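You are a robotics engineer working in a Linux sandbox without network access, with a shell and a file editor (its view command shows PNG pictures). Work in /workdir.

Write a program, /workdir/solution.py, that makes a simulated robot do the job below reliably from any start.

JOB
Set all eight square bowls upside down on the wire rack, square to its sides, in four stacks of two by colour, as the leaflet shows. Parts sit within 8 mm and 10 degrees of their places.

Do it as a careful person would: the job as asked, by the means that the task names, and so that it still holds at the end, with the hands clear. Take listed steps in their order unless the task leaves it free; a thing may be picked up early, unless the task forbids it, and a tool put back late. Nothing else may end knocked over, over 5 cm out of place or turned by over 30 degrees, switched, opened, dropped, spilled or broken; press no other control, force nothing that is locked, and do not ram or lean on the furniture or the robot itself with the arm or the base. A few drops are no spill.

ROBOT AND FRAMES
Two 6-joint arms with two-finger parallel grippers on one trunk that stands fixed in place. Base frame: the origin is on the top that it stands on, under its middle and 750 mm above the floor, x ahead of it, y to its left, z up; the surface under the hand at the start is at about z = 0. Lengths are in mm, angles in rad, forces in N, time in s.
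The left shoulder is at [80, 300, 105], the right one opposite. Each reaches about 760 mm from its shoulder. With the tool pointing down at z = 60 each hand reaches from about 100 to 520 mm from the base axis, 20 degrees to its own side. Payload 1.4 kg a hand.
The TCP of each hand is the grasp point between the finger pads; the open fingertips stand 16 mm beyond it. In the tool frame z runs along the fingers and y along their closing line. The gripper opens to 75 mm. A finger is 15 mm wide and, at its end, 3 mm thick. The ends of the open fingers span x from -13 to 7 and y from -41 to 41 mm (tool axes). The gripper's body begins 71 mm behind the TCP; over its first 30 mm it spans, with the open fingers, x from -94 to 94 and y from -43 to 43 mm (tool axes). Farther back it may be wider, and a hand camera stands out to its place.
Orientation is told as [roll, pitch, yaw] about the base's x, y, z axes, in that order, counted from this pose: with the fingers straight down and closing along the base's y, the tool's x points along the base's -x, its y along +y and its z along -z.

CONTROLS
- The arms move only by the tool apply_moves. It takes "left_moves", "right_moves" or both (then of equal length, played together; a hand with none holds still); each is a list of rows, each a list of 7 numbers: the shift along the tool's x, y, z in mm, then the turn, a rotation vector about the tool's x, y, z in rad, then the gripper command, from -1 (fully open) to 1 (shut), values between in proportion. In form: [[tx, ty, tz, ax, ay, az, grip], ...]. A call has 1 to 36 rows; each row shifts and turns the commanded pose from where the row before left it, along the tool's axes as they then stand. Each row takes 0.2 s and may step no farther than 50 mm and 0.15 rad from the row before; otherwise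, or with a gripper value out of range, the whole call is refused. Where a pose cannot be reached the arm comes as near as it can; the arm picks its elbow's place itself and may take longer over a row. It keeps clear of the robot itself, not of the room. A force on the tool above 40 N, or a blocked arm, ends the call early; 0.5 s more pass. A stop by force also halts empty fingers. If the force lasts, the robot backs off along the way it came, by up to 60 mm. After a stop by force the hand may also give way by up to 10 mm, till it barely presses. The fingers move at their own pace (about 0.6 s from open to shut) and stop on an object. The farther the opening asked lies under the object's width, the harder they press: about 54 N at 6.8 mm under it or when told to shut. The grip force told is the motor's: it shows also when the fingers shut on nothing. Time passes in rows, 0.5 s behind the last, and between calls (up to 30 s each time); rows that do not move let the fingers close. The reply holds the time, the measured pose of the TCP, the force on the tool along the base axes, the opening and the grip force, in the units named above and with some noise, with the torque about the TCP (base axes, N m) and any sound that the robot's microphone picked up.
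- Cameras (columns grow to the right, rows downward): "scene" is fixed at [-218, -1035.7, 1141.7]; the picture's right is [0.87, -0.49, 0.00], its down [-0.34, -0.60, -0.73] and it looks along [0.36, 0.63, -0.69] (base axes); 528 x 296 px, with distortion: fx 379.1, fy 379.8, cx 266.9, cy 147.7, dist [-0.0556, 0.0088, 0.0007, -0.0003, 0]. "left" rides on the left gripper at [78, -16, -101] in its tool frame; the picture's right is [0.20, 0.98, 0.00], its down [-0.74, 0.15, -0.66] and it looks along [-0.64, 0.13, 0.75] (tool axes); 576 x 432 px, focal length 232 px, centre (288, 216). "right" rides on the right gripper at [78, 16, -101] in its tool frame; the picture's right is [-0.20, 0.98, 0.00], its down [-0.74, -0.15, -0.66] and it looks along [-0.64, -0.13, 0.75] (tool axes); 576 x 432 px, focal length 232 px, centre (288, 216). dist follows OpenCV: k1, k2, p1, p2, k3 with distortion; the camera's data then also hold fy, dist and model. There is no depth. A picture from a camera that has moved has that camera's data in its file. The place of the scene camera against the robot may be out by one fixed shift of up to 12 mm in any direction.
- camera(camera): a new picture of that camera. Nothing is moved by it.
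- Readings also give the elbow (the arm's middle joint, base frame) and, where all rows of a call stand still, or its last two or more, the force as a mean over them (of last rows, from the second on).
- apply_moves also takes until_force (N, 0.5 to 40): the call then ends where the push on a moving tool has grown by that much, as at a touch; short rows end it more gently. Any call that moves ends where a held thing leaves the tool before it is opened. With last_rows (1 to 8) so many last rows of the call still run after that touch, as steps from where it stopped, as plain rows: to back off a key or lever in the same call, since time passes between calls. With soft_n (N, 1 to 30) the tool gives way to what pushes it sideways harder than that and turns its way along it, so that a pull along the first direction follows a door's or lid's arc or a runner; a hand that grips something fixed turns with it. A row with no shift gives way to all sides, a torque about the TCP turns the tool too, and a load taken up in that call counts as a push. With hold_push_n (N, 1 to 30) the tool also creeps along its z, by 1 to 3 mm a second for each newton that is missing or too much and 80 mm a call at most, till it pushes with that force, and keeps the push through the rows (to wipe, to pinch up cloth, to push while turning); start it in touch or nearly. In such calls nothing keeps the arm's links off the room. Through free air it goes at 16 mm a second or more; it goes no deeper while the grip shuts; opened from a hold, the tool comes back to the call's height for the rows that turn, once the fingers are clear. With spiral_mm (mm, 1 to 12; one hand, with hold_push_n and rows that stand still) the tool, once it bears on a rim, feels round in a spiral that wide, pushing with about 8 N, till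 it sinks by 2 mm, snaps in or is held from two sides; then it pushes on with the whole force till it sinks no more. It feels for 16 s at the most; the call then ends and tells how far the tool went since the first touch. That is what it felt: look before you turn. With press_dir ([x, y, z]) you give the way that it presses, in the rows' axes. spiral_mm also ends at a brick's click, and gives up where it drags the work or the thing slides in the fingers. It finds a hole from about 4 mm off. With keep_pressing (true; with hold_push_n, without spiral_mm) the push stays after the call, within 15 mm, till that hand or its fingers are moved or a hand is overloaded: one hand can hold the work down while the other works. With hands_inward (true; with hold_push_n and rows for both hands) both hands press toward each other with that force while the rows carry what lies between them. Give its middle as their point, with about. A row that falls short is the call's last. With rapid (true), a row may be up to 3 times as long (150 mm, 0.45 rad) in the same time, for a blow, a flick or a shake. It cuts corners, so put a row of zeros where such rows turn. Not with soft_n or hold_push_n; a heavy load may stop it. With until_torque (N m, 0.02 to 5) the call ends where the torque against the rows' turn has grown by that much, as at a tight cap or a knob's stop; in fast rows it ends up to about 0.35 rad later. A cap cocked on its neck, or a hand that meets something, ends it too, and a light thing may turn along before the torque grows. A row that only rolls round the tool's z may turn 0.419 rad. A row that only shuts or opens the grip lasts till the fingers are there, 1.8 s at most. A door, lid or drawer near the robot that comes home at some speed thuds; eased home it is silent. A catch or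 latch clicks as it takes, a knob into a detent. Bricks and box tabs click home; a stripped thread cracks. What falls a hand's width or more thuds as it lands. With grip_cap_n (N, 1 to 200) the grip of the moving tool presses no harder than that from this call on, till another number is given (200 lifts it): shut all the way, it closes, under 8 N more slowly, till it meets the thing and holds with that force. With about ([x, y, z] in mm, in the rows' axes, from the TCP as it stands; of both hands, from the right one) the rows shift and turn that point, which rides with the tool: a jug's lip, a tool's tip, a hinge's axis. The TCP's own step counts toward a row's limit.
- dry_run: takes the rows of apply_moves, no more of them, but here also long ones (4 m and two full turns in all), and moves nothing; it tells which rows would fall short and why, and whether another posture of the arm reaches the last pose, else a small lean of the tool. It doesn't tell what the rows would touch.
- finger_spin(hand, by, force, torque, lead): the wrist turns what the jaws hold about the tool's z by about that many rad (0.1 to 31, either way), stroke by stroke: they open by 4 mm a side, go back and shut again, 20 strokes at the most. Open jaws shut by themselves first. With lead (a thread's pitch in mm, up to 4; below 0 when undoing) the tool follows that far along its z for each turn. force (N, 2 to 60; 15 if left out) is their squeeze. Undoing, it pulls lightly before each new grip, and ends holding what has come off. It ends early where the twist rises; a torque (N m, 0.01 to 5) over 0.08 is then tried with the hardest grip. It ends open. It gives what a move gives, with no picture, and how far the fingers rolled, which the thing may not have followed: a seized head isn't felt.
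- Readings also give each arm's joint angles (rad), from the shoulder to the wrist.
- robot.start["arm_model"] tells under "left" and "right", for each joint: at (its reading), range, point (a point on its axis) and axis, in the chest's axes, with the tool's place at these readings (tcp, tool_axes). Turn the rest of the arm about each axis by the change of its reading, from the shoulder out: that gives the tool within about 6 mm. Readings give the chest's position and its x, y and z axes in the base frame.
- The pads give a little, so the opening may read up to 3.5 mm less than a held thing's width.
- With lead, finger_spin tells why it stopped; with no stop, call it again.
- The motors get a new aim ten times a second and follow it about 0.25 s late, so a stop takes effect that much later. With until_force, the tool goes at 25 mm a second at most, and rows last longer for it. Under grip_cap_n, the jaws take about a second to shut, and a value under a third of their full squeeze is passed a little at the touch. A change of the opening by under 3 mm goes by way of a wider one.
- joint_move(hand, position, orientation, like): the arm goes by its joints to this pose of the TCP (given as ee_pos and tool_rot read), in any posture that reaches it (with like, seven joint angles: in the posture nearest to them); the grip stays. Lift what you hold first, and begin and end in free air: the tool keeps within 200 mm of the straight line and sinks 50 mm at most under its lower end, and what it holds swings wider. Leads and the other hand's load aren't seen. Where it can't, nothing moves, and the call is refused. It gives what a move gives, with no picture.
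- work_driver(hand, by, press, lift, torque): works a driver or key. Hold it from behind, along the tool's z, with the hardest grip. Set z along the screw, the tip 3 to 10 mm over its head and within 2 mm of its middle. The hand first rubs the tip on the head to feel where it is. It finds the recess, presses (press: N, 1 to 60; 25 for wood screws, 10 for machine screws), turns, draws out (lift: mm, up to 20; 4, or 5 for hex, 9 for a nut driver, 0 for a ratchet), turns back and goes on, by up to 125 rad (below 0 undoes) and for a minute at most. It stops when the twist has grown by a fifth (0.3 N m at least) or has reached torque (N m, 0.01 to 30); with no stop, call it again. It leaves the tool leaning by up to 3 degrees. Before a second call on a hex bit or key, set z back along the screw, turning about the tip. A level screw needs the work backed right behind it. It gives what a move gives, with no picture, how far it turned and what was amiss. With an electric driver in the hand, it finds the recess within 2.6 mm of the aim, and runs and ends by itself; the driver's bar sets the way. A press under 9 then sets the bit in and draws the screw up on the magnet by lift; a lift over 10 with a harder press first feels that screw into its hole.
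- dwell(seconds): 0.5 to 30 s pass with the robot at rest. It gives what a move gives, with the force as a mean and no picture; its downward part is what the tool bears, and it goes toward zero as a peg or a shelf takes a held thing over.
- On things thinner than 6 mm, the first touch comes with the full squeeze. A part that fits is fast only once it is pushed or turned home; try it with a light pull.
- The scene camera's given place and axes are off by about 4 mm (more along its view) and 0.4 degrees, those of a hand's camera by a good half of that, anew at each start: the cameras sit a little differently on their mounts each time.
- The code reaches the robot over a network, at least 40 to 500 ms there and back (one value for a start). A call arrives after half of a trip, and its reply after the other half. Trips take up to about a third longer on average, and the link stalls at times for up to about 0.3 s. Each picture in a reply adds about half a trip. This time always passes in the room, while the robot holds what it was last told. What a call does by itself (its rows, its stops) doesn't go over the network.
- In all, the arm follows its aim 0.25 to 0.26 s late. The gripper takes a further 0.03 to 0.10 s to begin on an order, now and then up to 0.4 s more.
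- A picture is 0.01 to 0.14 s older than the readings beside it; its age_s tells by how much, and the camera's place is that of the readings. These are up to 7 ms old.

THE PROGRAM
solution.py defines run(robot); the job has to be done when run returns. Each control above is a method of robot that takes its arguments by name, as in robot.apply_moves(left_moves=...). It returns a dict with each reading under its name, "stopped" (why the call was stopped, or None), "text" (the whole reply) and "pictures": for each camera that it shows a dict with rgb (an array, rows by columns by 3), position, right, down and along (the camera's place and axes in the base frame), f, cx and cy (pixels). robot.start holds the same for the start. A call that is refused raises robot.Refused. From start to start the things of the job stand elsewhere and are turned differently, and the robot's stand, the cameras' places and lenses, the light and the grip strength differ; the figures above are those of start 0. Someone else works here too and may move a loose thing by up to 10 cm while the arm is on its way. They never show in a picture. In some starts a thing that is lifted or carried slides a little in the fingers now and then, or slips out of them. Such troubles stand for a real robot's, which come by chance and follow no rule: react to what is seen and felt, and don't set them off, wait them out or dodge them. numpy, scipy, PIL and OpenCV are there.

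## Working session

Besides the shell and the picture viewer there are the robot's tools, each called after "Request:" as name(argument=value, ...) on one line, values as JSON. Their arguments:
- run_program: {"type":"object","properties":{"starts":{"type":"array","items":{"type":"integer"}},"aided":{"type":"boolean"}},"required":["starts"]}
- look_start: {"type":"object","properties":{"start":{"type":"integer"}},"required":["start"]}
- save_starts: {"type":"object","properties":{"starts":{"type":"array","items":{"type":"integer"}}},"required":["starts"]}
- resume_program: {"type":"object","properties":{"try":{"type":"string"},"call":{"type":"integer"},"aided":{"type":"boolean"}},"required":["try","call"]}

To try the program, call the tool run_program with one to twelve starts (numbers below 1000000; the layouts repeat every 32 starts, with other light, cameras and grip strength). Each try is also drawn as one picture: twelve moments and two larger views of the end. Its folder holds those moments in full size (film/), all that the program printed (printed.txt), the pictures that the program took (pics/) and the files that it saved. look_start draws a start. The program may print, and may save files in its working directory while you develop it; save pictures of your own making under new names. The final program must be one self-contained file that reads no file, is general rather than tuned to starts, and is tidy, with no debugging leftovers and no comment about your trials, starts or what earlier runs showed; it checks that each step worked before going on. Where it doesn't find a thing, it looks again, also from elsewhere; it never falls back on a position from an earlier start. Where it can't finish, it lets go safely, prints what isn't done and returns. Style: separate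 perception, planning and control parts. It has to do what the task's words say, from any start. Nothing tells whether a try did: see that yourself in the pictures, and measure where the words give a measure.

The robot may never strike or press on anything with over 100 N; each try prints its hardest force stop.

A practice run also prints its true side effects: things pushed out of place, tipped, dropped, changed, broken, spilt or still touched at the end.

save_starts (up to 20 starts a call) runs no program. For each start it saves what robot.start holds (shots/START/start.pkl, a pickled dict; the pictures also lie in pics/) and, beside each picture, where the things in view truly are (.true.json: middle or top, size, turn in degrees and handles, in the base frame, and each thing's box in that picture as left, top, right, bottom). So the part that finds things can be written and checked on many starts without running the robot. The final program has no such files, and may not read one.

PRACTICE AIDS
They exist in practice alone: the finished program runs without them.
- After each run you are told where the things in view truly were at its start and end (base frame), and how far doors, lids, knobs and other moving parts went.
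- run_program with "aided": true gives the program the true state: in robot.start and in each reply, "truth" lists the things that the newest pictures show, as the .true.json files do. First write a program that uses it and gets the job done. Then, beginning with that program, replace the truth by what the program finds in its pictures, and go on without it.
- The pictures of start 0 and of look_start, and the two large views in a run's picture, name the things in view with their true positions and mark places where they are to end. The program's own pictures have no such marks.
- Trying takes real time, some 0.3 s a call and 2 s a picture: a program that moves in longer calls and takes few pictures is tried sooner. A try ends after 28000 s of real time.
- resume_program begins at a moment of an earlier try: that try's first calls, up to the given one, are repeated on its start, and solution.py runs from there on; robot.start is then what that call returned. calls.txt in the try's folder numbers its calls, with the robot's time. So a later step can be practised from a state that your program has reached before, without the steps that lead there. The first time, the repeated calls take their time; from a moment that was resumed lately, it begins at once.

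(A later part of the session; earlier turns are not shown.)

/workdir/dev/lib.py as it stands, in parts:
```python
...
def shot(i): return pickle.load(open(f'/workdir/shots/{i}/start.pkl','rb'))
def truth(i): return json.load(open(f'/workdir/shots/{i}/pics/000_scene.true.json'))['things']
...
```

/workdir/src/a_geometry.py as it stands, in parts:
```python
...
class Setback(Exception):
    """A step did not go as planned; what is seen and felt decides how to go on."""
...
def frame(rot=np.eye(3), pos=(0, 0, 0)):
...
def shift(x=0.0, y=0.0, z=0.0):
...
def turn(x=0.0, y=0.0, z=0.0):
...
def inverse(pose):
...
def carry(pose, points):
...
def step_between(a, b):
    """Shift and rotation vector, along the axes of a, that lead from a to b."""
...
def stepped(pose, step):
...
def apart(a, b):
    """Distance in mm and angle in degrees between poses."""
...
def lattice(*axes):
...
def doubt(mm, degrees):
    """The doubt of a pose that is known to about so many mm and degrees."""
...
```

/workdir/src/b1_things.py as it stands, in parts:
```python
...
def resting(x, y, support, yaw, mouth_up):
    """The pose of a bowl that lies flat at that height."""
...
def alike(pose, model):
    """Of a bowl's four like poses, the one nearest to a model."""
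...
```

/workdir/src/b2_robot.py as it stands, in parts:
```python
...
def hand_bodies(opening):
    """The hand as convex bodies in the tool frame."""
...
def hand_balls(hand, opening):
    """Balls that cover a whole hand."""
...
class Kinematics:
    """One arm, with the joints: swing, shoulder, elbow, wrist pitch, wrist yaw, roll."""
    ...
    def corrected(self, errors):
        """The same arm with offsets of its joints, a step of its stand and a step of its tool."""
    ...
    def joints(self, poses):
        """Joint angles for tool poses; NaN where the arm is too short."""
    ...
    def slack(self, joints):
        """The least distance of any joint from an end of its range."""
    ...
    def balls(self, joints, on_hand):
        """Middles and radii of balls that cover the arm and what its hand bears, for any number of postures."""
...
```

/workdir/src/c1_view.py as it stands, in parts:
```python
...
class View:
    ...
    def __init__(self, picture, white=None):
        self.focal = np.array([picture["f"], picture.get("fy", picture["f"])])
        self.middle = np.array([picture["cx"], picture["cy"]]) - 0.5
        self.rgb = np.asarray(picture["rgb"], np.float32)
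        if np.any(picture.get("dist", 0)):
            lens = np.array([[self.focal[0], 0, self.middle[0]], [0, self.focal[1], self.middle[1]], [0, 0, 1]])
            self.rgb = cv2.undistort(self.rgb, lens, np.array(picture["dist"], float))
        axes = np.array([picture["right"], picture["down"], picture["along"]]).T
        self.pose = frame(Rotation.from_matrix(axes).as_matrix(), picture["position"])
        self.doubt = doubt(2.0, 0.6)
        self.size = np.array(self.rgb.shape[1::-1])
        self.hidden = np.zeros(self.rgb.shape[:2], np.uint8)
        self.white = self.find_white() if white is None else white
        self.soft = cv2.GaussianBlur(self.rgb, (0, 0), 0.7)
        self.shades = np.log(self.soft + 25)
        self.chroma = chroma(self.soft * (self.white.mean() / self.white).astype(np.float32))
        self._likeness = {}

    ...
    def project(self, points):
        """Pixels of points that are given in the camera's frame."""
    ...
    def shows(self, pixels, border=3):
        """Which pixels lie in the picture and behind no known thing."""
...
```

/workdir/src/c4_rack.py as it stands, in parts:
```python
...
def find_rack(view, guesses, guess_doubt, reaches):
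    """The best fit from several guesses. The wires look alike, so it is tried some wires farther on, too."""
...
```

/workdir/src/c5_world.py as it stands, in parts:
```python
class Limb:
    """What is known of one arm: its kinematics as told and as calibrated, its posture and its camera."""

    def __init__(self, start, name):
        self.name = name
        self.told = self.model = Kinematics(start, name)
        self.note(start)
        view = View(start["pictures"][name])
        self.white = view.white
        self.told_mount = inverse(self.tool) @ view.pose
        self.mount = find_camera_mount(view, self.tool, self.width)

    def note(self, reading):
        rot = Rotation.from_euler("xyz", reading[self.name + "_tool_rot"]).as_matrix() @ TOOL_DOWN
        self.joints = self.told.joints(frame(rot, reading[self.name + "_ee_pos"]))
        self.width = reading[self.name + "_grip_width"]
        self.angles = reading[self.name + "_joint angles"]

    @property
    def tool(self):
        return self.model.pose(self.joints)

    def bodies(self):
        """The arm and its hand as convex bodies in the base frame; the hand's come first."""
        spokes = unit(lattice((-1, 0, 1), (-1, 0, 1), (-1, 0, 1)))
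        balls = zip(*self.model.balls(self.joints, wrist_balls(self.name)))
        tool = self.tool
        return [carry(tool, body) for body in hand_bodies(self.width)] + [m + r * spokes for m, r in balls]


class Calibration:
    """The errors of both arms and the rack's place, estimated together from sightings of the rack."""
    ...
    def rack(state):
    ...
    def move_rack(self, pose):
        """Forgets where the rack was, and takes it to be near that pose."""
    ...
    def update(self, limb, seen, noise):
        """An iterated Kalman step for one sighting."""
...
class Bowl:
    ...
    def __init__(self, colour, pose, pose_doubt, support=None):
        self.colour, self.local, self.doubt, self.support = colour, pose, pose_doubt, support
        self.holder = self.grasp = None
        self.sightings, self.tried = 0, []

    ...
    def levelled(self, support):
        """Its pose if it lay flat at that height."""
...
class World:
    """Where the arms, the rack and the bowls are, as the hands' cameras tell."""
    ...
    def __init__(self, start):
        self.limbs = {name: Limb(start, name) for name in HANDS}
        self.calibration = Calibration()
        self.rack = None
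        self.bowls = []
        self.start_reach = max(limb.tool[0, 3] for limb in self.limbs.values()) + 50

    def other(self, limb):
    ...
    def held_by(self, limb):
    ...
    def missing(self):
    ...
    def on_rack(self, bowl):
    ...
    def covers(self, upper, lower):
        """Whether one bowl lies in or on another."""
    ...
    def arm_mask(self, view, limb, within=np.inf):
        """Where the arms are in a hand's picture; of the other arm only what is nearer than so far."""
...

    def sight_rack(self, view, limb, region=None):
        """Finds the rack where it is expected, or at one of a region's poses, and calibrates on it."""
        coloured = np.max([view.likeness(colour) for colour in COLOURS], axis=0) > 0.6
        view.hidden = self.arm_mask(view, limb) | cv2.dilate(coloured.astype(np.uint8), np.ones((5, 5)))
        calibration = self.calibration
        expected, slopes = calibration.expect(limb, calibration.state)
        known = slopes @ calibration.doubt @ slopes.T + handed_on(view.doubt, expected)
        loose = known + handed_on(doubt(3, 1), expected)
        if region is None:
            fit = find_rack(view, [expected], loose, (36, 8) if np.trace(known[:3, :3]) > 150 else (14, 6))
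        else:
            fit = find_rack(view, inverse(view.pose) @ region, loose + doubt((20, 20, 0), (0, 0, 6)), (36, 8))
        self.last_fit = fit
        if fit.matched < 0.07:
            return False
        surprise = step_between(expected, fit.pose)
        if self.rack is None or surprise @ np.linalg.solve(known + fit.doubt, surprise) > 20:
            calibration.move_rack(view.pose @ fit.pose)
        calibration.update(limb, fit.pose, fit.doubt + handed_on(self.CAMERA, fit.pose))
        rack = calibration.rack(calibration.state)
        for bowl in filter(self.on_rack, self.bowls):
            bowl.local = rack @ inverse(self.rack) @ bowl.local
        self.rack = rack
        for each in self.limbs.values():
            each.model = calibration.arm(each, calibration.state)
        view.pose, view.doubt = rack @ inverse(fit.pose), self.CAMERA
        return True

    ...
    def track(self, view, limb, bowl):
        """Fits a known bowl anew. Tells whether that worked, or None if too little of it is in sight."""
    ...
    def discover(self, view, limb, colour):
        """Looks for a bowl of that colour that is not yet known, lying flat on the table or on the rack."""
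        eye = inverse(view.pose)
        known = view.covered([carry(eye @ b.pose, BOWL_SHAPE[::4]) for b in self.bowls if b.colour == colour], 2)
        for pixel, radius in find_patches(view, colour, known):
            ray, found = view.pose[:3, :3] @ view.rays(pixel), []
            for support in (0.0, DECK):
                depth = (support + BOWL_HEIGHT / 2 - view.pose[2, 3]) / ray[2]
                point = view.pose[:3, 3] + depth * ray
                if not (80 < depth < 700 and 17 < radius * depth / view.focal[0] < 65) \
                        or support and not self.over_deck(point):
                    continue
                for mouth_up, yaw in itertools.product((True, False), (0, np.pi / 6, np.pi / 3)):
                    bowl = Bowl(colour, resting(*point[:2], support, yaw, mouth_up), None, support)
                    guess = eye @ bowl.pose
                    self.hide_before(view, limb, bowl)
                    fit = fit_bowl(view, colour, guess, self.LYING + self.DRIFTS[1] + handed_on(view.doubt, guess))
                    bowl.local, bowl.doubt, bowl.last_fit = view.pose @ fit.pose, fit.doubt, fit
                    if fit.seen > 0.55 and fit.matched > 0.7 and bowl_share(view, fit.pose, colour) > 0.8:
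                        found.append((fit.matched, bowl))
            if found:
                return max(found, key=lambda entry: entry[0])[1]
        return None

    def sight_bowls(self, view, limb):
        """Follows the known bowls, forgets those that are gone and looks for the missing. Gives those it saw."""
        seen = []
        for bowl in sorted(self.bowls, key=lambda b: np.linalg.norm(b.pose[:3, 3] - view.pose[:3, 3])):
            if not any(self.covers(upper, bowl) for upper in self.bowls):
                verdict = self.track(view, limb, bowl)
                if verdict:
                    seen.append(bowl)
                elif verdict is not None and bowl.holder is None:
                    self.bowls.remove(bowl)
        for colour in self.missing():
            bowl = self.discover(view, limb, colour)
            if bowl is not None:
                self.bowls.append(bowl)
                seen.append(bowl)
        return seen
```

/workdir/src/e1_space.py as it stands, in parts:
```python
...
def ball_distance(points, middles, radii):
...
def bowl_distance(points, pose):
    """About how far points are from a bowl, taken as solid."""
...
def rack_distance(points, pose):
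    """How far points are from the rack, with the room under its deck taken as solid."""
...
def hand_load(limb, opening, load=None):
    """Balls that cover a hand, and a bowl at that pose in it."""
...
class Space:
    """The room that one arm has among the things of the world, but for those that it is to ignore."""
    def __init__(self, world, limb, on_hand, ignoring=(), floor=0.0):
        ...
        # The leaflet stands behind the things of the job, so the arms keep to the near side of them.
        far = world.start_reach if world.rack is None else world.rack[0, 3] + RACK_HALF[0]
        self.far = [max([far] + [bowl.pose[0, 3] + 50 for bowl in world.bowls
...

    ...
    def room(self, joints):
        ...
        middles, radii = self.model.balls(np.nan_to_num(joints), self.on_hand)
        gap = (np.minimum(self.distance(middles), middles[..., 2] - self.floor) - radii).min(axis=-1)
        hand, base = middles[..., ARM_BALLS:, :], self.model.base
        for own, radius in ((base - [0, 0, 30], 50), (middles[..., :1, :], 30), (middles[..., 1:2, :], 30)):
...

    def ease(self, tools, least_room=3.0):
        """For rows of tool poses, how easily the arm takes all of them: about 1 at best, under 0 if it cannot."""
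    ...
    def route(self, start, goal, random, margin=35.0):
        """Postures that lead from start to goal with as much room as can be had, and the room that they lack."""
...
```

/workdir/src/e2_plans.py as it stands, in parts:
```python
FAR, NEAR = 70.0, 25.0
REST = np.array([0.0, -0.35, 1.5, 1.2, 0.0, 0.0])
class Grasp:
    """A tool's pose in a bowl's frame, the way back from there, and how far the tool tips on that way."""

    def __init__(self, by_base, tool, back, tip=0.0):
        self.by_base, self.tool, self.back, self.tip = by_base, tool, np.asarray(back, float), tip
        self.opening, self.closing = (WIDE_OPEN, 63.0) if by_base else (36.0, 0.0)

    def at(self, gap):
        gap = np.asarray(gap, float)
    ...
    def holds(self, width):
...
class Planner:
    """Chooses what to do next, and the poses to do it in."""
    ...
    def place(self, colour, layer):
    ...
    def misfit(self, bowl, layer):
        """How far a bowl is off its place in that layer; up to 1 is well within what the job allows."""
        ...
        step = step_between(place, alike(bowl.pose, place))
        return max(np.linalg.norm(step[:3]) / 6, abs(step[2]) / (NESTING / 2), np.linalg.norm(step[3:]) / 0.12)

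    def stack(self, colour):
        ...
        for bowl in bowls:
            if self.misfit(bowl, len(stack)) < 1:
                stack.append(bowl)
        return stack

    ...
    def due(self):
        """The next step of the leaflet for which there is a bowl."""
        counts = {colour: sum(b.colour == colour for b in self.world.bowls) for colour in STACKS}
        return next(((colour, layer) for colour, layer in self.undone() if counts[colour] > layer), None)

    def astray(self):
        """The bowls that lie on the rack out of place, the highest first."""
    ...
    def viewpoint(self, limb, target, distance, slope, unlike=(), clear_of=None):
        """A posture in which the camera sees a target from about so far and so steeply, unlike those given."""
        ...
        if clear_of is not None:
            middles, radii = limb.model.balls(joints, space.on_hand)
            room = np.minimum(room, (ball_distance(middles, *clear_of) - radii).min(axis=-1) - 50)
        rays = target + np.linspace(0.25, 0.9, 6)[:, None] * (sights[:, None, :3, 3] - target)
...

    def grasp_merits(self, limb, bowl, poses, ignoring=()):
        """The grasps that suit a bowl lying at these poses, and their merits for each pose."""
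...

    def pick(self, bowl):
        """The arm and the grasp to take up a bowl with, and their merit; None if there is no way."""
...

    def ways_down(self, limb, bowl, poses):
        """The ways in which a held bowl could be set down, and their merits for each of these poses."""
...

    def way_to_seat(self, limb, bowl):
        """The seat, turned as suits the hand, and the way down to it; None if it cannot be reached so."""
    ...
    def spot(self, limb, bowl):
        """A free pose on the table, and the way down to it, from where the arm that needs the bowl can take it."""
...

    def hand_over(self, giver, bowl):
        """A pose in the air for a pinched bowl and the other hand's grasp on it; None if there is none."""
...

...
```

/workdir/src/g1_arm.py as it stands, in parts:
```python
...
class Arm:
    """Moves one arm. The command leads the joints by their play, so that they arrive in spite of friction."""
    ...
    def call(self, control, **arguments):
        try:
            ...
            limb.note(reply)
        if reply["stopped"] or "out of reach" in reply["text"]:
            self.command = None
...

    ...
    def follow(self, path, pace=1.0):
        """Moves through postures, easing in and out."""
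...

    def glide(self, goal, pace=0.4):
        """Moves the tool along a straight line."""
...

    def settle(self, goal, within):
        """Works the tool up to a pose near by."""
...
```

```bash
cd /workdir
cat > src/g2_job.py <<'E'
class Job:
    """Does the job step by step, each chosen from what is known of the world at that moment."""

    MOST_STEPS = 120

    def __init__(self, robot):
        self.robot = robot
        self.world = World(robot.start)
        self.planner = Planner(self.world)
        self.limbs = list(self.world.limbs.values())
        self.arms = {limb: Arm(robot, self.world, limb) for limb in self.limbs}
        self.ways_out = {}
        self.search_from = [limb.tool[:3, 3] for limb in self.limbs]
        self.inspected = False

    def travel(self, limb, joints):
        if np.abs(joints - limb.joints).max() > 0.03:
            self.arms[limb].follow(self.planner.route(limb, joints))

    def view(self, limb):
        return self.world.view(limb, self.robot.camera(camera=limb.name)["pictures"][limb.name])

    def look(self, limb, bowl=None):
        """Takes a picture, and tells whether a bowl was found in it."""
        return bowl in self.world.sight_bowls(self.view(limb), limb, bowl)

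    def watch(self, limb, again=False, unlike=(), clear_of=None):
        """Finds the rack and what is on it, from a good place or again from where the hand is."""
        unlike = list(unlike)
        for _ in range(4):
            if not again:
                self.travel(limb, self.planner.rack_viewpoint(limb, unlike, clear_of))
            view = self.view(limb)
            if self.world.sight_rack(view, limb) or self.world.sight_rack(view, limb, widely=True):
                self.world.sight_bowls(view, limb)
                return
            again = False
            unlike.append(limb.joints)
        raise Setback("the rack is not to be seen")

    def calibrate(self):
        """Lets each hand see the rack in several postures."""
        for limb in self.limbs:
            self.arms[limb].follow([REST])
        for limb in self.limbs:
            postures = []
            for _ in range(4):
                self.watch(limb, unlike=postures)
                postures.append(limb.joints)
            self.travel(limb, REST)

    def inspect(self):
        """Looks at the rack with both hands."""
        for limb in self.limbs:
            self.watch(limb)
        self.inspected = True

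    def search(self):
        """Looks the table over, from where the missing bowls are likeliest outward."""
        world, postures = self.world, []
        for _ in range(2):
            spots = self.planner.spots_to_search(self.search_from)
            while len(spots) and world.missing():
                limb = world.limbs["left" if spots[0, 1] > 0 else "right"]
                self.travel(world.other(limb), REST)
                self.travel(limb, self.planner.viewpoint(limb, spots[0], 340, 1.05, postures))
                postures.append(limb.joints)
                view = self.view(limb)
                if spots[0, 2] > DECK:
                    world.sight_rack(view, limb)
                world.sight_bowls(view, limb)
                spots = spots[1:][~world.in_plain_sight(view, limb, spots[1:])]
        self.search_from = []

    def come_near(self, limb, pose, grasp):
        """Goes to where the last, straight stretch to a bowl's pose begins."""
        self.travel(limb, limb.model.joints(pose @ grasp.at(FAR)))
        self.ways_out[limb] = [pose @ grasp.at(NEAR), pose @ grasp.at(FAR)]

    def back_out(self, limb):
        way = self.ways_out.pop(limb)
        if apart(limb.tool, way[-1])[0] < apart(way[0], way[-1])[0]:
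            way = way[1:]
        self.arms[limb].glide(*way)

    def grip(self, limb, bowl, grasp):
        """Brings the open fingers round a bowl, looking twice on the way, and closes them on it."""
        arm, pose = self.arms[limb], bowl.pose
        bowl.tried.append(grasp)
        arm.grip(grasp.opening)
        self.come_near(limb, pose, grasp)
        for gap, leeway in ((NEAR, 16), (0.0, 7)):
            if not self.look(limb, bowl):
                raise Setback(f"the {bowl.colour} bowl is not seen where it was")
            planned, pose = pose, alike(bowl.pose, pose)
            if max(apart(pose, planned)) > leeway:
                raise Setback(f"the {bowl.colour} bowl lies elsewhere than planned")
            self.ways_out[limb][0] = pose @ grasp.at(NEAR)
            arm.glide(pose @ grasp.at(gap))
            if gap or not grasp.by_base:
                arm.settle(pose @ grasp.at(gap), 1.5)
        for deeper in (2.5, 5.0, None):
            arm.grip(grasp.closing)
            if grasp.holds(limb.width):
                bowl.local, bowl.holder, bowl.grasp = inverse(grasp.held), limb, grasp
                bowl.support, bowl.placed, bowl.tried = None, False, []
                return
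            arm.grip(grasp.opening)
            if not (grasp.by_base and deeper):
                break
            arm.glide(pose @ grasp.at(-deeper))
        raise Setback(f"the fingers found no hold on the {bowl.colour} bowl")

    def check_hold(self, limb, bowl):
        """Feels and sees how a bowl sits in the fingers."""
        if not bowl.grasp.holds(limb.width):
            raise Setback(f"the {bowl.colour} bowl has slipped")
        self.look(limb, bowl)

    def take(self, bowl):
        """Takes up a bowl that lies on the table or on the rack."""
        limb, grasp = self.planner.pick(bowl)
        self.travel(self.world.other(limb), REST)
        self.inspected = False
        self.grip(limb, bowl, grasp)
        self.back_out(limb)
        self.check_hold(limb, bowl)

    def hand_over(self, giver, bowl, pose, grasp):
        """Turns a pinched bowl's base to the other hand, which takes it."""
        taker, pinch = self.world.other(giver), bowl.grasp
        self.travel(taker, REST)
        self.travel(giver, giver.model.joints(pose @ inverse(bowl.local)))
        self.check_hold(giver, bowl)
        leaving = Grasp(False, inverse(bowl.local), pinch.back).at([NEAR, 0.7 * FAR])
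        pose = bowl.pose
        if not self.planner.can_grip(taker, bowl, grasp):
            raise Setback(f"the {bowl.colour} bowl has slid in the fingers")
        self.grip(taker, bowl, grasp)
        del self.ways_out[taker]
        self.ways_out[giver] = list(pose @ leaving)
        self.arms[giver].grip(pinch.opening)
        self.back_out(giver)
        self.check_hold(taker, bowl)

    def let_go(self, limb, bowl, pose):
        """Opens the fingers on a bowl that has come to that pose, and draws them back."""
        self.arms[limb].grip(bowl.grasp.opening)
        bowl.local, bowl.doubt, bowl.holder, bowl.sightings = pose, doubt(3, 4), None, 0
        self.back_out(limb)

    def lower(self, limb, bowl, way, aim, leeway):
        """Lowers a held bowl to just above the pose that aim gives, asking anew on the way."""
        pose = aim()
        for gap in (NEAR, 1.0):
            if not bowl.grasp.holds(limb.width):
                raise Setback(f"the {bowl.colour} bowl has slipped")

    def set_down(self, limb, bowl):
        """Sets a held bowl on the table, for the hand that needs it."""
        pose, way = self.planner.spot(limb, bowl)
        self.travel(self.world.other(limb), REST)
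        self.come_near(limb, pose, way)
        self.check_hold(limb, bowl)
        if self.planner.crowding(pose, bowl):
            raise Setback("something is in the way on the table")
        goal = pose @ Grasp(way.by_base, inverse(bowl.local), way.back).at(1.0)
        self.arms[limb].glide(self.ways_out[limb][0], goal)
        self.arms[limb].settle(goal, 2.0)
        self.let_go(limb, bowl, pose)
        bowl.support = 0.0
        self.look(limb, bowl)

    def stack(self, limb, bowl, seat, way):
        """Sets a bowl on its place on the rack while the other hand watches, then checks it from both sides."""
        watcher, arm = self.world.other(limb), self.arms[limb]
        hovering = limb.model.joints(seat @ way.at(FAR))
        self.travel(watcher, self.planner.rack_viewpoint(watcher, clear_of=hovering))
        self.come_near(limb, seat, way)
        for gap, leeway in ((NEAR, 16), (2.0, 8)):
            self.watch(watcher, again=True, clear_of=hovering)
            self.check_hold(limb, bowl)
            if self.planner.astray() or self.planner.due()[0] != bowl.colour:
                raise Setback("the bowls on the rack have moved")
            seat = alike(self.planner.seat(bowl), seat)
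            before, way = self.ways_out[limb][0], Grasp(True, inverse(bowl.local), way.back, way.tip)
            if max(apart(before, seat @ way.at(NEAR))) > leeway:
                raise Setback(f"the {bowl.colour} bowl or the rack has shifted")
            self.ways_out[limb][0] = seat @ way.at(NEAR)
            arm.glide(seat @ way.at(gap))
            arm.settle(seat @ way.at(gap), 1.5 if gap == NEAR else 1.0)
        self.let_go(limb, bowl, seat)
        self.watch(watcher, again=True)
        self.watch(limb)
        self.inspected = True

    def pass_on(self, bowl):
        """Takes a held bowl one step nearer to its place."""
        limb, planner = bowl.holder, self.planner
        placing = limb is planner.placer(bowl)
        if bowl.grasp.by_base and placing and planner.due()[0] == bowl.colour and not planner.astray():
            plan = planner.way_to_seat(limb, bowl)
            if plan:
                return self.stack(limb, bowl, *plan)
        elif not bowl.grasp.by_base and not placing:
            plan = planner.hand_over(limb, bowl)
            if plan:
                return self.hand_over(limb, bowl, *plan)
        return self.set_down(limb, bowl)

    def step(self):
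        """Does what is next; tells whether there was anything."""
        held = [bowl for bowl in self.world.bowls if bowl.holder is not None]
        self.search_from += self.world.lost
        self.world.lost = []
        if held:
            self.pass_on(held[0])
        elif self.world.missing() and self.search_from:
            self.search()
        elif not self.inspected and (self.planner.astray() or not self.planner.due()):
            self.inspect()
        elif self.planner.astray() or self.planner.due():
            self.take(self.planner.next_bowl())
        else:
            return False
        return True

    def recover(self):
        """After a setback: notes what has dropped, and gets the hands out of tight places."""
        self.inspected = False
        for limb in self.limbs:
            bowl, arm = self.world.held_by(limb), self.arms[limb]
            if bowl is not None and not bowl.grasp.holds(limb.width):
                print(f"the {bowl.colour} bowl has left the fingers")
                self.world.forget(bowl)
                bowl = None
            if bowl is None and arm.opening in (0.0, 63.0):
                arm.grip(WIDE_OPEN if arm.opening else 36.0)
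            if limb in self.ways_out:
                self.back_out(limb)

    def attempt(self, action):
        """Does something and recovers if it fails; gives its result, or True after a setback."""
        try:
            return action()
        except Setback as setback:
            print(setback)
        for _ in range(3):
            try:
                self.recover()
                break
            except Setback as setback:
                print(setback)
        return True

    def finish(self):
        for bowl in self.world.bowls:
            if bowl.holder is not None:
                self.attempt(lambda: self.set_down(bowl.holder, bowl))
        for limb in self.limbs:
            self.attempt(lambda: self.travel(limb, REST))
        undone = ORDER if self.world.rack is None else self.planner.undone()
        for colour, layer in undone:
            print(f"not done: the {('lower', 'upper')[layer]} {colour} bowl is not in its place")
        if not undone:
            print("all eight bowls are in their places")

    def run(self):
        for _ in range(3):
            if not self.attempt(self.calibrate):
                break
        for _ in range(self.MOST_STEPS):
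            if self.world.rack is None or not self.attempt(self.step):
                break
        self.finish()


def run(robot):
    Job(robot).run()
E
python - <<'E'
p='/workdir/src/g2_job.py'; s=open(p).read()
a=s.index('    def lower('); b=s.index('    def set_down(')
s=s[:a]+s[b:]
open(p,'w').write(s)

p='/workdir/src/g1_arm.py'; s=open(p).read()
a=s.index('    def glide('); b=s.index('    def settle(')
s=s[:a]+'''    def glide(self, *goals):
        """Moves the tool slowly along straight lines."""
        shares = np.linspace(0, 1, 7)[1:, None]
        lines = [stepped(a, shares * step_between(a, b)) for a, b in zip((self.limb.tool, *goals), goals)]
        path = self.limb.model.joints(np.concatenate(lines))
        if np.isnan(path).any() or self.limb.model.slack(path[-1]) < -0.02:
            raise Setback(f"the {self.limb.name} arm cannot reach that far")
        self.follow(path, 0.35)

'''+s[b:]
open(p,'w').write(s)

p='/workdir/src/e2_plans.py'; s=open(p).read()
s=s.replace('''        self.opening, self.closing = (WIDE_OPEN, 63.0) if by_base else (36.0, 0.0)
''','''        self.opening, self.closing = (WIDE_OPEN, 63.0) if by_base else (36.0, 0.0)
        self.held = self.at(2.5 if by_base else 0.0)
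''')
s=s.replace('''            if self.misfit(bowl, len(stack)) < 1:
                stack.append(bowl)''','''            bowl.placed = self.misfit(bowl, len(stack)) < (1.3 if bowl.placed else 1.0)
            if bowl.placed:
                stack.append(bowl)''').replace("np.linalg.norm(step[:3]) / 6, abs(step[2]) / (NESTING / 2)","np.linalg.norm(step[:3]) / 5.5, abs(step[2]) / (NESTING / 2)")
s=s.replace('''    def grasp_merits(''','''    def rack_viewpoint(self, limb, unlike=(), clear_of=None):
        return self.viewpoint(limb, carry(self.world.rack_guess, (0, 0, DECK)), 320, 0.87, unlike, clear_of)

    def spots_to_search(self, points):
        """Spots all over the table and the rack, those near the points first."""
        spots = np.vstack([lattice(np.arange(130, 620, 120), np.arange(-600, 601, 120), [BOWL_HEIGHT / 2]),
                           carry(self.world.rack, lattice((-50, 50), (-90, 90), [DECK + BOWL_HEIGHT / 2]))])
        return spots[np.argsort(np.linalg.norm(spots[:, None] - np.array(points), axis=-1).min(axis=1))]

    def grasp_merits(''')
s=s.replace('''            middles, radii = limb.model.balls(joints, space.on_hand)
            room = np.minimum(room, (ball_distance(middles, *clear_of) - radii).min(axis=-1) - 50)''','''            other = self.world.other(limb)
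            middles, radii = limb.model.balls(joints, space.on_hand)
            busy = other.model.balls(clear_of, hand_load(other, WIDE_OPEN))
            room = np.minimum(room, (ball_distance(middles, *busy) - radii).min(axis=-1) - 70)''')
a=s.index('    def pick('); b=s.index('    def ways_down(')
s=s[:a]+'''    def picks(self, bowl):
        """The merits of the arms and grasps that could take up a bowl."""
        placer = self.placer(bowl)
        best = self.world.other(placer) if bowl.mouth_up else placer
        options = {}
        for limb in self.world.limbs.values():
            grasps, merits = self.grasp_merits(limb, bowl, bowl.pose[None], [self.world.other(limb)])
            for grasp, merit in zip(grasps, merits[0]):
                if merit > -1:
                    glare = max((bowl.pose @ grasp.tool @ limb.mount)[0, 2], 0)
                    options[limb, grasp] = merit + 0.6 * (limb is best) - 0.1 * glare - 0.4 * bowl.tried.count(grasp)
        return options

    def pick(self, bowl):
        options = self.picks(bowl)
        return max(options, key=options.get)

    def next_bowl(self):
        """The bowl to take up: one that is astray on the rack, else one that is due, else one in the way of those."""
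        world = self.world
        free = [bowl for bowl in world.bowls if not any(world.covers(upper, bowl) for upper in world.bowls)]
        wanted = self.astray() or [b for b in world.bowls if b.colour == self.due()[0] and not world.on_rack(b)]
        merits = {bowl: max(self.picks(bowl).values(), default=-9) for bowl in wanted if bowl in free}
        if max(merits.values(), default=-9) > -9:
            return max(merits, key=merits.get)
        for bowl in sorted(free, key=lambda b: apart(b.pose, wanted[0].pose)[0]):
            if apart(bowl.pose, wanted[0].pose)[0] < 180 and self.picks(bowl):
                return bowl
        raise Setback(f"neither hand can take the {wanted[0].colour} bowl")

    def can_grip(self, limb, bowl, grasp):
        space = Space(self.world, limb, hand_load(limb, grasp.opening), [bowl])
        return space.ease((bowl.pose @ grasp.way)[None], 0.0)[0] > -1

    def crowding(self, pose, bowl):
        """Whether another bowl lies too near a pose on the table."""
        return any(apart(other.pose, pose)[0] < 112 for other in self.world.bowls if other is not bowl)

'''+s[b:]
s=s.replace("def __init__(self, by_base, tool, back, tip=0.0):","def __init__(self, by_base, tool, back, tip=0.0):")
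s=s.replace('''return next(((colour, layer) for colour, layer in self.undone() if counts[colour] > layer), None)''','''return next((colour for colour, layer in self.undone() if counts[colour] > layer), None)''').replace("The next step of the leaflet for which there is a bowl.","The colour of the leaflet's next step for which there is a bowl.").replace("self.due()[0]","self.due()")
open(p,'w').write(s)
p='/workdir/src/g2_job.py'; s=open(p).read(); s=s.replace("planner.due()[0]","planner.due()"); open(p,'w').write(s)

p='/workdir/src/c5_world.py'; s=open(p).read()
s=s.replace("        self.sightings, self.tried = 0, []","        self.sightings, self.placed, self.tried = 0, False, []")
s=s.replace("        self.bowls = []\n","        self.bowls, self.lost = [], []\n")
s=s.replace('''        self.start_reach = max(limb.tool[0, 3] for limb in self.limbs.values()) + 50
''','''        self.between_hands = shift(*np.mean([limb.tool[:2, 3] for limb in self.limbs.values()], axis=0))

    @property
    def rack_guess(self):
        """Where to look for the rack."""
        return self.between_hands if self.rack is None else self.rack

    def forget(self, bowl):
        self.bowls.remove(bowl)
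        self.lost.append(bowl.pose[:3, 3])
''')
s=s.replace('''    def sight_rack(self, view, limb, region=None):
        """Finds the rack where it is expected, or at one of a region's poses, and calibrates on it."""
''','''    def sight_rack(self, view, limb, widely=False):
        """Finds the rack where it is expected, or widely round there, and calibrates on it."""
        if self.rack is None and not widely:
            return False
''')
s=s.replace('''        if region is None:
''','''        if not widely:
''').replace('''            fit = find_rack(view, inverse(view.pose) @ region, loose''','''            x, y = lattice(range(-135, 136, 45), range(-135, 136, 45)).T
            region = self.rack_guess @ shift(x, y) @ turn(z=0.15 * np.resize([-1, 1], len(x)) * (self.rack is not None))
            fit = find_rack(view, inverse(view.pose) @ region, loose''')
s=s.replace('''        calibration = self.calibration
        expected''','''        calibration = self.calibration
        if self.rack is None:
            calibration.move_rack(self.rack_guess)
        expected''')
s=s.replace("        view.pose, view.doubt = rack @ inverse(fit.pose), self.CAMERA\n","        view.pose, view.doubt, view.on_rack = rack @ inverse(fit.pose), self.CAMERA, True\n")
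a=s.index('    def sight_bowls(')
s=s[:a]+'''    def come_to_rest(self, bowl):
        """Notes that a bowl lies flat once it was seen so twice; what it covers has gone along with it."""
        for lower in self.bowls:
            if self.covers(bowl, lower) and lower.support is not None \\
                    and abs(bowl.pose[2, 3] - lower.pose[2, 3] - NESTING) < 4:
                lower.local = alike(bowl.levelled(lower.support), lower.local)
        if bowl.holder is None and bowl.support is None and bowl.sightings >= 2:
            for support in (0.0, DECK, DECK + NESTING):
                distance, angle = apart(bowl.pose, bowl.levelled(support))
                if distance < 4 and angle < 6:
                    bowl.support = support

    def sight_bowls(self, view, limb, target=None):
        """Follows the known bowls, forgets those that are gone and looks for the missing. Gives those it saw."""
        seen = []
        for bowl in sorted(self.bowls, key=lambda b: apart(b.pose, view.pose)[0]):
            if bowl is not target and (bowl.holder is not None or self.on_rack(bowl) and not view.on_rack
                                       or apart(bowl.pose, view.pose)[0] > SIGHT) \\
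                    or any(self.covers(upper, bowl) for upper in self.bowls):
                continue
            verdict = self.track(view, limb, bowl)
            if verdict:
                seen.append(bowl)
                self.come_to_rest(bowl)
            elif verdict is not None and bowl.holder is None:
                self.forget(bowl)
        for colour in self.missing():
            bowl = self.discover(view, limb, colour)
            if bowl is not None:
                self.bowls.append(bowl)
                seen.append(bowl)
        return seen

    def in_plain_sight(self, view, limb, points):
        """At which points a bowl would have been found in this picture."""
        view.hidden = cv2.dilate(self.arm_mask(view, limb), np.ones((31, 31)))
        points = carry(inverse(view.pose), points)
        return view.shows(view.project(points), 45) & (points[:, 2] > 80) & (np.linalg.norm(points, axis=1) < SIGHT - 60)
'''
s=s.replace("class Limb:","SIGHT = 580.0\n\n\nclass Limb:")
s=s.replace("if not (80 < depth < 700 and","if not (80 < depth * np.linalg.norm(ray) < SIGHT and")
open(p,'w').write(s)
p='/workdir/src/c1_view.py'; s=open(p).read()
s=s.replace("        self.doubt = doubt(2.0, 0.6)\n","        self.doubt, self.on_rack = doubt(2.0, 0.6), False\n")
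open(p,'w').write(s)
p='/workdir/src/e1_space.py'; s=open(p).read()
s=s.replace("far = world.start_reach if world.rack is None else world.rack[0, 3] + RACK_HALF[0]","far = world.rack_guess[0, 3] + (40 if world.rack is None else RACK_HALF[0])")
open(p,'w').write(s)
E
cat > dev/mock.py <<'E'
"""crude offline robot for logic tests"""
from lib import *
RGB={'pink':(215,125,125),'yellow':(215,170,50),'green':(95,190,40),'blue':(70,135,190)}
class Mock:
    class Refused(Exception): pass
    def __init__(s,i,seed=0,trouble=0.0):
        s.rng=np.random.default_rng(seed+i); st=shot(i); s.trouble=trouble
        s.told={h:Kinematics(st,h) for h in HANDS}
        s.true={h:s.told[h].corrected(Calibration.ARM*s.rng.standard_normal(18)*np.r_[.3,.3,.3,1,1,1,[.6]*12]) for h in HANDS}
        s.q={h:Limb(st,h).joints for h in HANDS}; s.cmd=dict(s.q); s.w={h:75. for h in HANDS}; s.g={h:75. for h in HANDS}
        s.mount={h:Limb(st,h).told_mount for h in HANDS}
        t=truth(i); cols=['yellow']*2+['pink']*2+['green']*2+['blue']*2
        s.rack=shift(*[x for x in t if 'rack' in x['name']][0]['centre'][:2])
        s.bowls=[dict(c=c,pose=resting(*x['centre'][:2],0,np.radians(x['yaw']),True),by={}) for c,x in zip(cols,[x for x in t if 'square' in x['name']])]
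        s.time=0; s.calls=0; s.pics=0; s.least=99; s.events=[]
        s.start=dict(st); s.start.update(s.reply()); s.start['pictures']={h:s.picture(h) for h in HANDS}
    def tool(s,h): return s.true[h].pose(s.q[h])
    def reply(s,stopped=None):
        r=dict(stopped=stopped,text='',clock=s.time)
        for h in HANDS:
            p=s.told[h].pose(s.q[h]); r[h+'_ee_pos']=p[:3,3]; r[h+'_tool_rot']=Rotation.from_matrix(p[:3,:3]@TOOL_DOWN).as_euler('xyz'); r[h+'_grip_width']=s.w[h]; r[h+'_joint angles']=[0]*7
        return r
    def picture(s,h):
        eye=inverse(s.tool(h)@s.mount[h]); items=[]; K=2
        def px(p): return np.round(((p[:,:2]/p[:,2:]*232+[288,216])*K-.5).clip(-9000,9000)*8).astype(np.int32)
        def body(p,c):
            p=carry(eye,p); d=np.linalg.norm(p.mean(0)); p=p[p[:,2]>10]
            if len(p)>2: items.append((d,cv2.convexHull(px(p)),c))
        for b in s.bowls: body(carry(b['pose'],BOWL_SHAPE),RGB[b['c']])
        for bar in RACK_BARS:
            ax=np.argmax(bar[1]-bar[0]); m=np.linspace(bar[0,ax],bar[1,ax],6)
            for a,b in zip(m,m[1:]):
                c=bar.copy(); c[:,ax]=a,b; body(carry(s.rack,lattice(*c.T)),(120,120,120))
        for a,b in RACK_WIRES:
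            m=np.linspace(a,b,4)
            for u,v in zip(m,m[1:]):
                n=len(items); body(carry(s.rack,np.vstack([u+lattice(*[(-1,1)]*3),v+lattice(*[(-1,1)]*3)])),(130,130,130))
                if len(items)>n: items[-1]=(items[-1][0]+70,)+items[-1][1:]
        for g in HANDS:
            for p in hand_bodies(s.w[g]): body(carry(s.tool(g),p),(30,30,30))
        im=np.full((432*K,576*K,3),190,np.uint8)
        for d,hull,c in sorted(items,key=lambda x:-x[0]): cv2.fillConvexPoly(im,hull,c,shift=3)
        im=cv2.resize(im,(576,432),interpolation=cv2.INTER_AREA); P=s.told[h].pose(s.q[h])@s.mount[h]
        return dict(rgb=im,f=232.,cx=288.,cy=216.,position=P[:3,3],right=P[:3,0],down=P[:3,1],along=P[:3,2])
    def camera(s,camera): s.pics+=1; return dict(pictures={camera:s.picture(camera)})
    def joint_move(s,hand,position,orientation,like):
        s.calls+=1; s.time+=.8; s.cmd[hand]=s.told[hand].joints(frame(Rotation.from_euler('xyz',orientation).as_matrix()@TOOL_DOWN,position)); return s.reply()
    def fall(s,b,scatter=0):
        p=b['pose']; up=p[2,2]>0; xy=p[:2,3]+scatter*s.rng.standard_normal(2); e=p[:2,np.argmin(abs(p[2,:2]))]; yaw=np.arctan2(e[1],e[0])
        if scatter>10: up=s.rng.random()<.5
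        for _ in range(200):
            loc=carry(inverse(s.rack),[*xy,0])[:2]; sup=DECK if (abs(loc)<RACK_HALF-[0,20]).all() and p[2,3]>DECK else 0.
            near=[o for o in s.bowls if o is not b and abs(o['pose'][2,3]-22-sup)<15 and np.abs(carry(inverse(o['pose']),[*xy,0])[:2]).max()<92]
            if near and np.linalg.norm(near[0]['pose'][:2,3]-xy)<12 and (near[0]['pose'][2,2]>0)==up: b['pose']=shift(z=9)@near[0]['pose']; return
            if not near and (sup or (abs(loc)>RACK_HALF+50).any() or not scatter): break
            if not scatter: s.events.append('set on other'); break
            xy=xy+8*s.rng.standard_normal(2)
        if not scatter and abs(p[2,3]-22-sup)>6: s.events.append(f'release height {p[2,3]-22-sup:.1f}')
        b['pose']=resting(*xy,sup,yaw,up)
    def apply_moves(s,**k):
        (name,rows),=k.items(); h=name[:-6]; s.calls+=1; s.time+=.5; assert 1<=len(rows)<=36
        for row in rows:
            row=np.array(row); s.time+=.2
            if not (np.linalg.norm(row[:3])<=50 and np.linalg.norm(row[3:6])<=.15): raise s.Refused(f'row {row}')
            c=s.told[h].joints(stepped(s.told[h].pose(s.cmd[h]),row[:6]))
            if s.told[h].slack(c)<-.001: s.events.append('out of reach'); return s.reply('out of reach')
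            s.cmd[h]=c; play=np.array([4,5,11,10,8,5])*1e-3; before=s.tool(h); s.q[h]=np.clip(s.q[h],c-play,c+play); T=s.tool(h)
            g=37.5*(1-row[6]); held=[b for b in s.bowls if h in b['by']]
            for b in held:
                b['pose']=T@b['by'][h]
                if s.rng.random()<s.trouble*apart(before,T)[0]/3000 and len(b['by'])==1:
                    if s.rng.random()<.5:
                        b['by'][h]=turn(y=s.rng.normal(0,.1))@shift(s.rng.normal(0,2),0,0)@b['by'][h]; s.events.append('slide')
                    else:
                        b['by']={}; s.fall(b,5 if T[2,3]<100 or s.rng.random()<.4 else 40); s.w[h]=g; s.events.append('drop'); return s.reply('the held thing left')
            if g>s.g[h]+1:
                s.w[h]=g
                for b in held:
                    del b['by'][h]
                    if not b['by']: s.fall(b)
            elif g<s.g[h]-1:
                s.w[h]=g
                for b in s.bowls:
                    L=inverse(b['pose'])@T; tip=carry(L,[4,0,15])
                    if g<10 and 38<np.abs(L[:2,3]).max()<51 and 8<L[2,3]<28: b['by'][h]=inverse(L); s.w[h]=3.6
                    if 55<g<70 and np.hypot(*tip[:2])<9 and -11<tip[2]<0:
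                        b['by'][h]=inverse(shift(0,0,-9-tip[2])@L); s.w[h]=72.5; s.events.append(('cup',tip.round(1))) if abs(tip[2]+6.5)>3.5 else 0
            s.g[h]=g
            m,r=s.true[h].balls(s.q[h],hand_balls(h,s.w[h])); o=OTHER[h]; m2,r2=s.true[o].balls(s.q[o],hand_balls(o,s.w[o]))
            gap=min((rack_distance(m,s.rack)-r).min(),(ball_distance(m,m2,r2)-r).min(),(m[:,2]-r).min(),*[(bowl_distance(m[:21],b['pose'])-r[:21]).min() for b in s.bowls if not b['by']])
            for b in held:
                if b['by'] and abs(b['pose'][2,2])<.95: gap=min(gap,rack_distance(carry(b['pose'],BOWL_SHAPE),s.rack).min())
            s.least=min(s.least,gap)
        return s.reply()
    def verdict(s):
        out=[]
        for c in STACKS:
            for k,b in enumerate(sorted([b for b in s.bowls if b['c']==c],key=lambda b:b['pose'][2,3])):
                P=s.rack@resting(*STACKS[c],DECK+9*k,0,False); out.append(apart(P,alike(b['pose'],P)))
        return np.array(out).max(0).round(1)
if __name__=='__main__':
    import lib
    tr=float(os.environ.get('TR',0))
    for i in map(int,sys.argv[1:]):
        m=Mock(i,int(os.environ.get('SEED',0)),tr); t=time.time(); J=Job(m)
        if os.environ.get('V'):
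            for n in ('take','hand_over','set_down','stack','search','inspect'):
                def wrap(f,n=n):
                    def g(*a): print(f'{m.time:.0f}',n,[getattr(x,'name',None) or getattr(x,'colour','') for x in a]); return f(*a)
                    return g
                setattr(J,n,wrap(getattr(J,n)))
        J.run(); print('==',i,m.verdict(),f'robot {m.time:.0f}s calls {m.calls} pics {m.pics} cpu {time.time()-t:.0f} least {m.least:.1f}',m.events,flush=True)
E
cd dev; V=1 timeout 500 python mock.py 0 2>&1 | tail -70
```

```text
the left hand finds no place to look from
the left hand finds no place to look from
the left hand finds no place to look from
not done: the lower blue bowl is not in its place
not done: the lower pink bowl is not in its place
not done: the lower green bowl is not in its place
not done: the lower yellow bowl is not in its place
not done: the upper blue bowl is not in its place
not done: the upper pink bowl is not in its place
not done: the upper green bowl is not in its place
not done: the upper yellow bowl is not in its place
== 0 [532.2 180. ] robot 12s calls 8 pics 0 cpu 0 least 27.7 []
```

```bash
cd /workdir
python - <<'E'
p='/workdir/src/e1_space.py'; s=open(p).read()
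s=s.replace("        gap = (np.minimum(self.distance(middles), middles[..., 2] - self.floor) - radii).min(axis=-1)\n","        floor = self.floor * (np.arange(len(radii)) >= 2)\n        gap = (np.minimum(self.distance(middles), middles[..., 2] - floor) - radii).min(axis=-1)\n")
open(p,'w').write(s)
E
cd dev; V=1 timeout 500 python mock.py 0 2>&1 | tail -70
```

```text
854 set_down ['right', 'blue']
867 take ['blue']
874 set_down ['right', 'blue']
892 take ['blue']
898 set_down ['right', 'blue']
911 take ['blue']
922 set_down ['right', 'blue']
939 take ['blue']
946 set_down ['right', 'blue']
961 take ['blue']
967 set_down ['right', 'blue']
986 take ['blue']
992 set_down ['right', 'blue']
1002 take ['blue']
1015 set_down ['right', 'blue']
1029 take ['blue']
1036 set_down ['right', 'blue']
1048 take ['blue']
1054 set_down ['right', 'blue']
1070 take ['blue']
1077 set_down ['right', 'blue']
1092 take ['blue']
1098 set_down ['right', 'blue']
1115 take ['blue']
1122 set_down ['right', 'blue']
1135 take ['blue']
1142 set_down ['right', 'blue']
1158 take ['blue']
1169 set_down ['right', 'blue']
1185 take ['blue']
1192 set_down ['right', 'blue']
1204 take ['blue']
1215 set_down ['right', 'blue']
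1232 take ['blue']
1244 set_down ['right', 'blue']
1259 take ['blue']
1266 set_down ['right', 'blue']
1282 take ['blue']
1294 set_down ['right', 'blue']
1309 take ['blue']
1321 set_down ['right', 'blue']
1336 take ['blue']
1343 set_down ['right', 'blue']
1354 take ['blue']
1361 set_down ['right', 'blue']
1373 take ['blue']
1385 set_down ['right', 'blue']
1400 take ['blue']
1413 set_down ['right', 'blue']
1424 take ['blue']
1436 set_down ['right', 'blue']
1451 take ['blue']
1458 set_down ['right', 'blue']
1468 take ['blue']
1479 set_down ['right', 'blue']
1488 take ['blue']
1500 set_down ['right', 'blue']
1513 take ['blue']
1525 set_down ['right', 'blue']
1541 take ['blue']
1548 set_down ['right', 'blue']
1562 take ['blue']
1574 set_down ['right', 'blue']
1586 take ['blue']
1593 set_down ['right', 'blue']
not done: the upper blue bowl is not in its place
not done: the upper pink bowl is not in its place
not done: the upper green bowl is not in its place
not done: the upper yellow bowl is not in its place
== 0 [525.2 180. ] robot 1608s calls 606 pics 332 cpu 88 least 12.2 []
```

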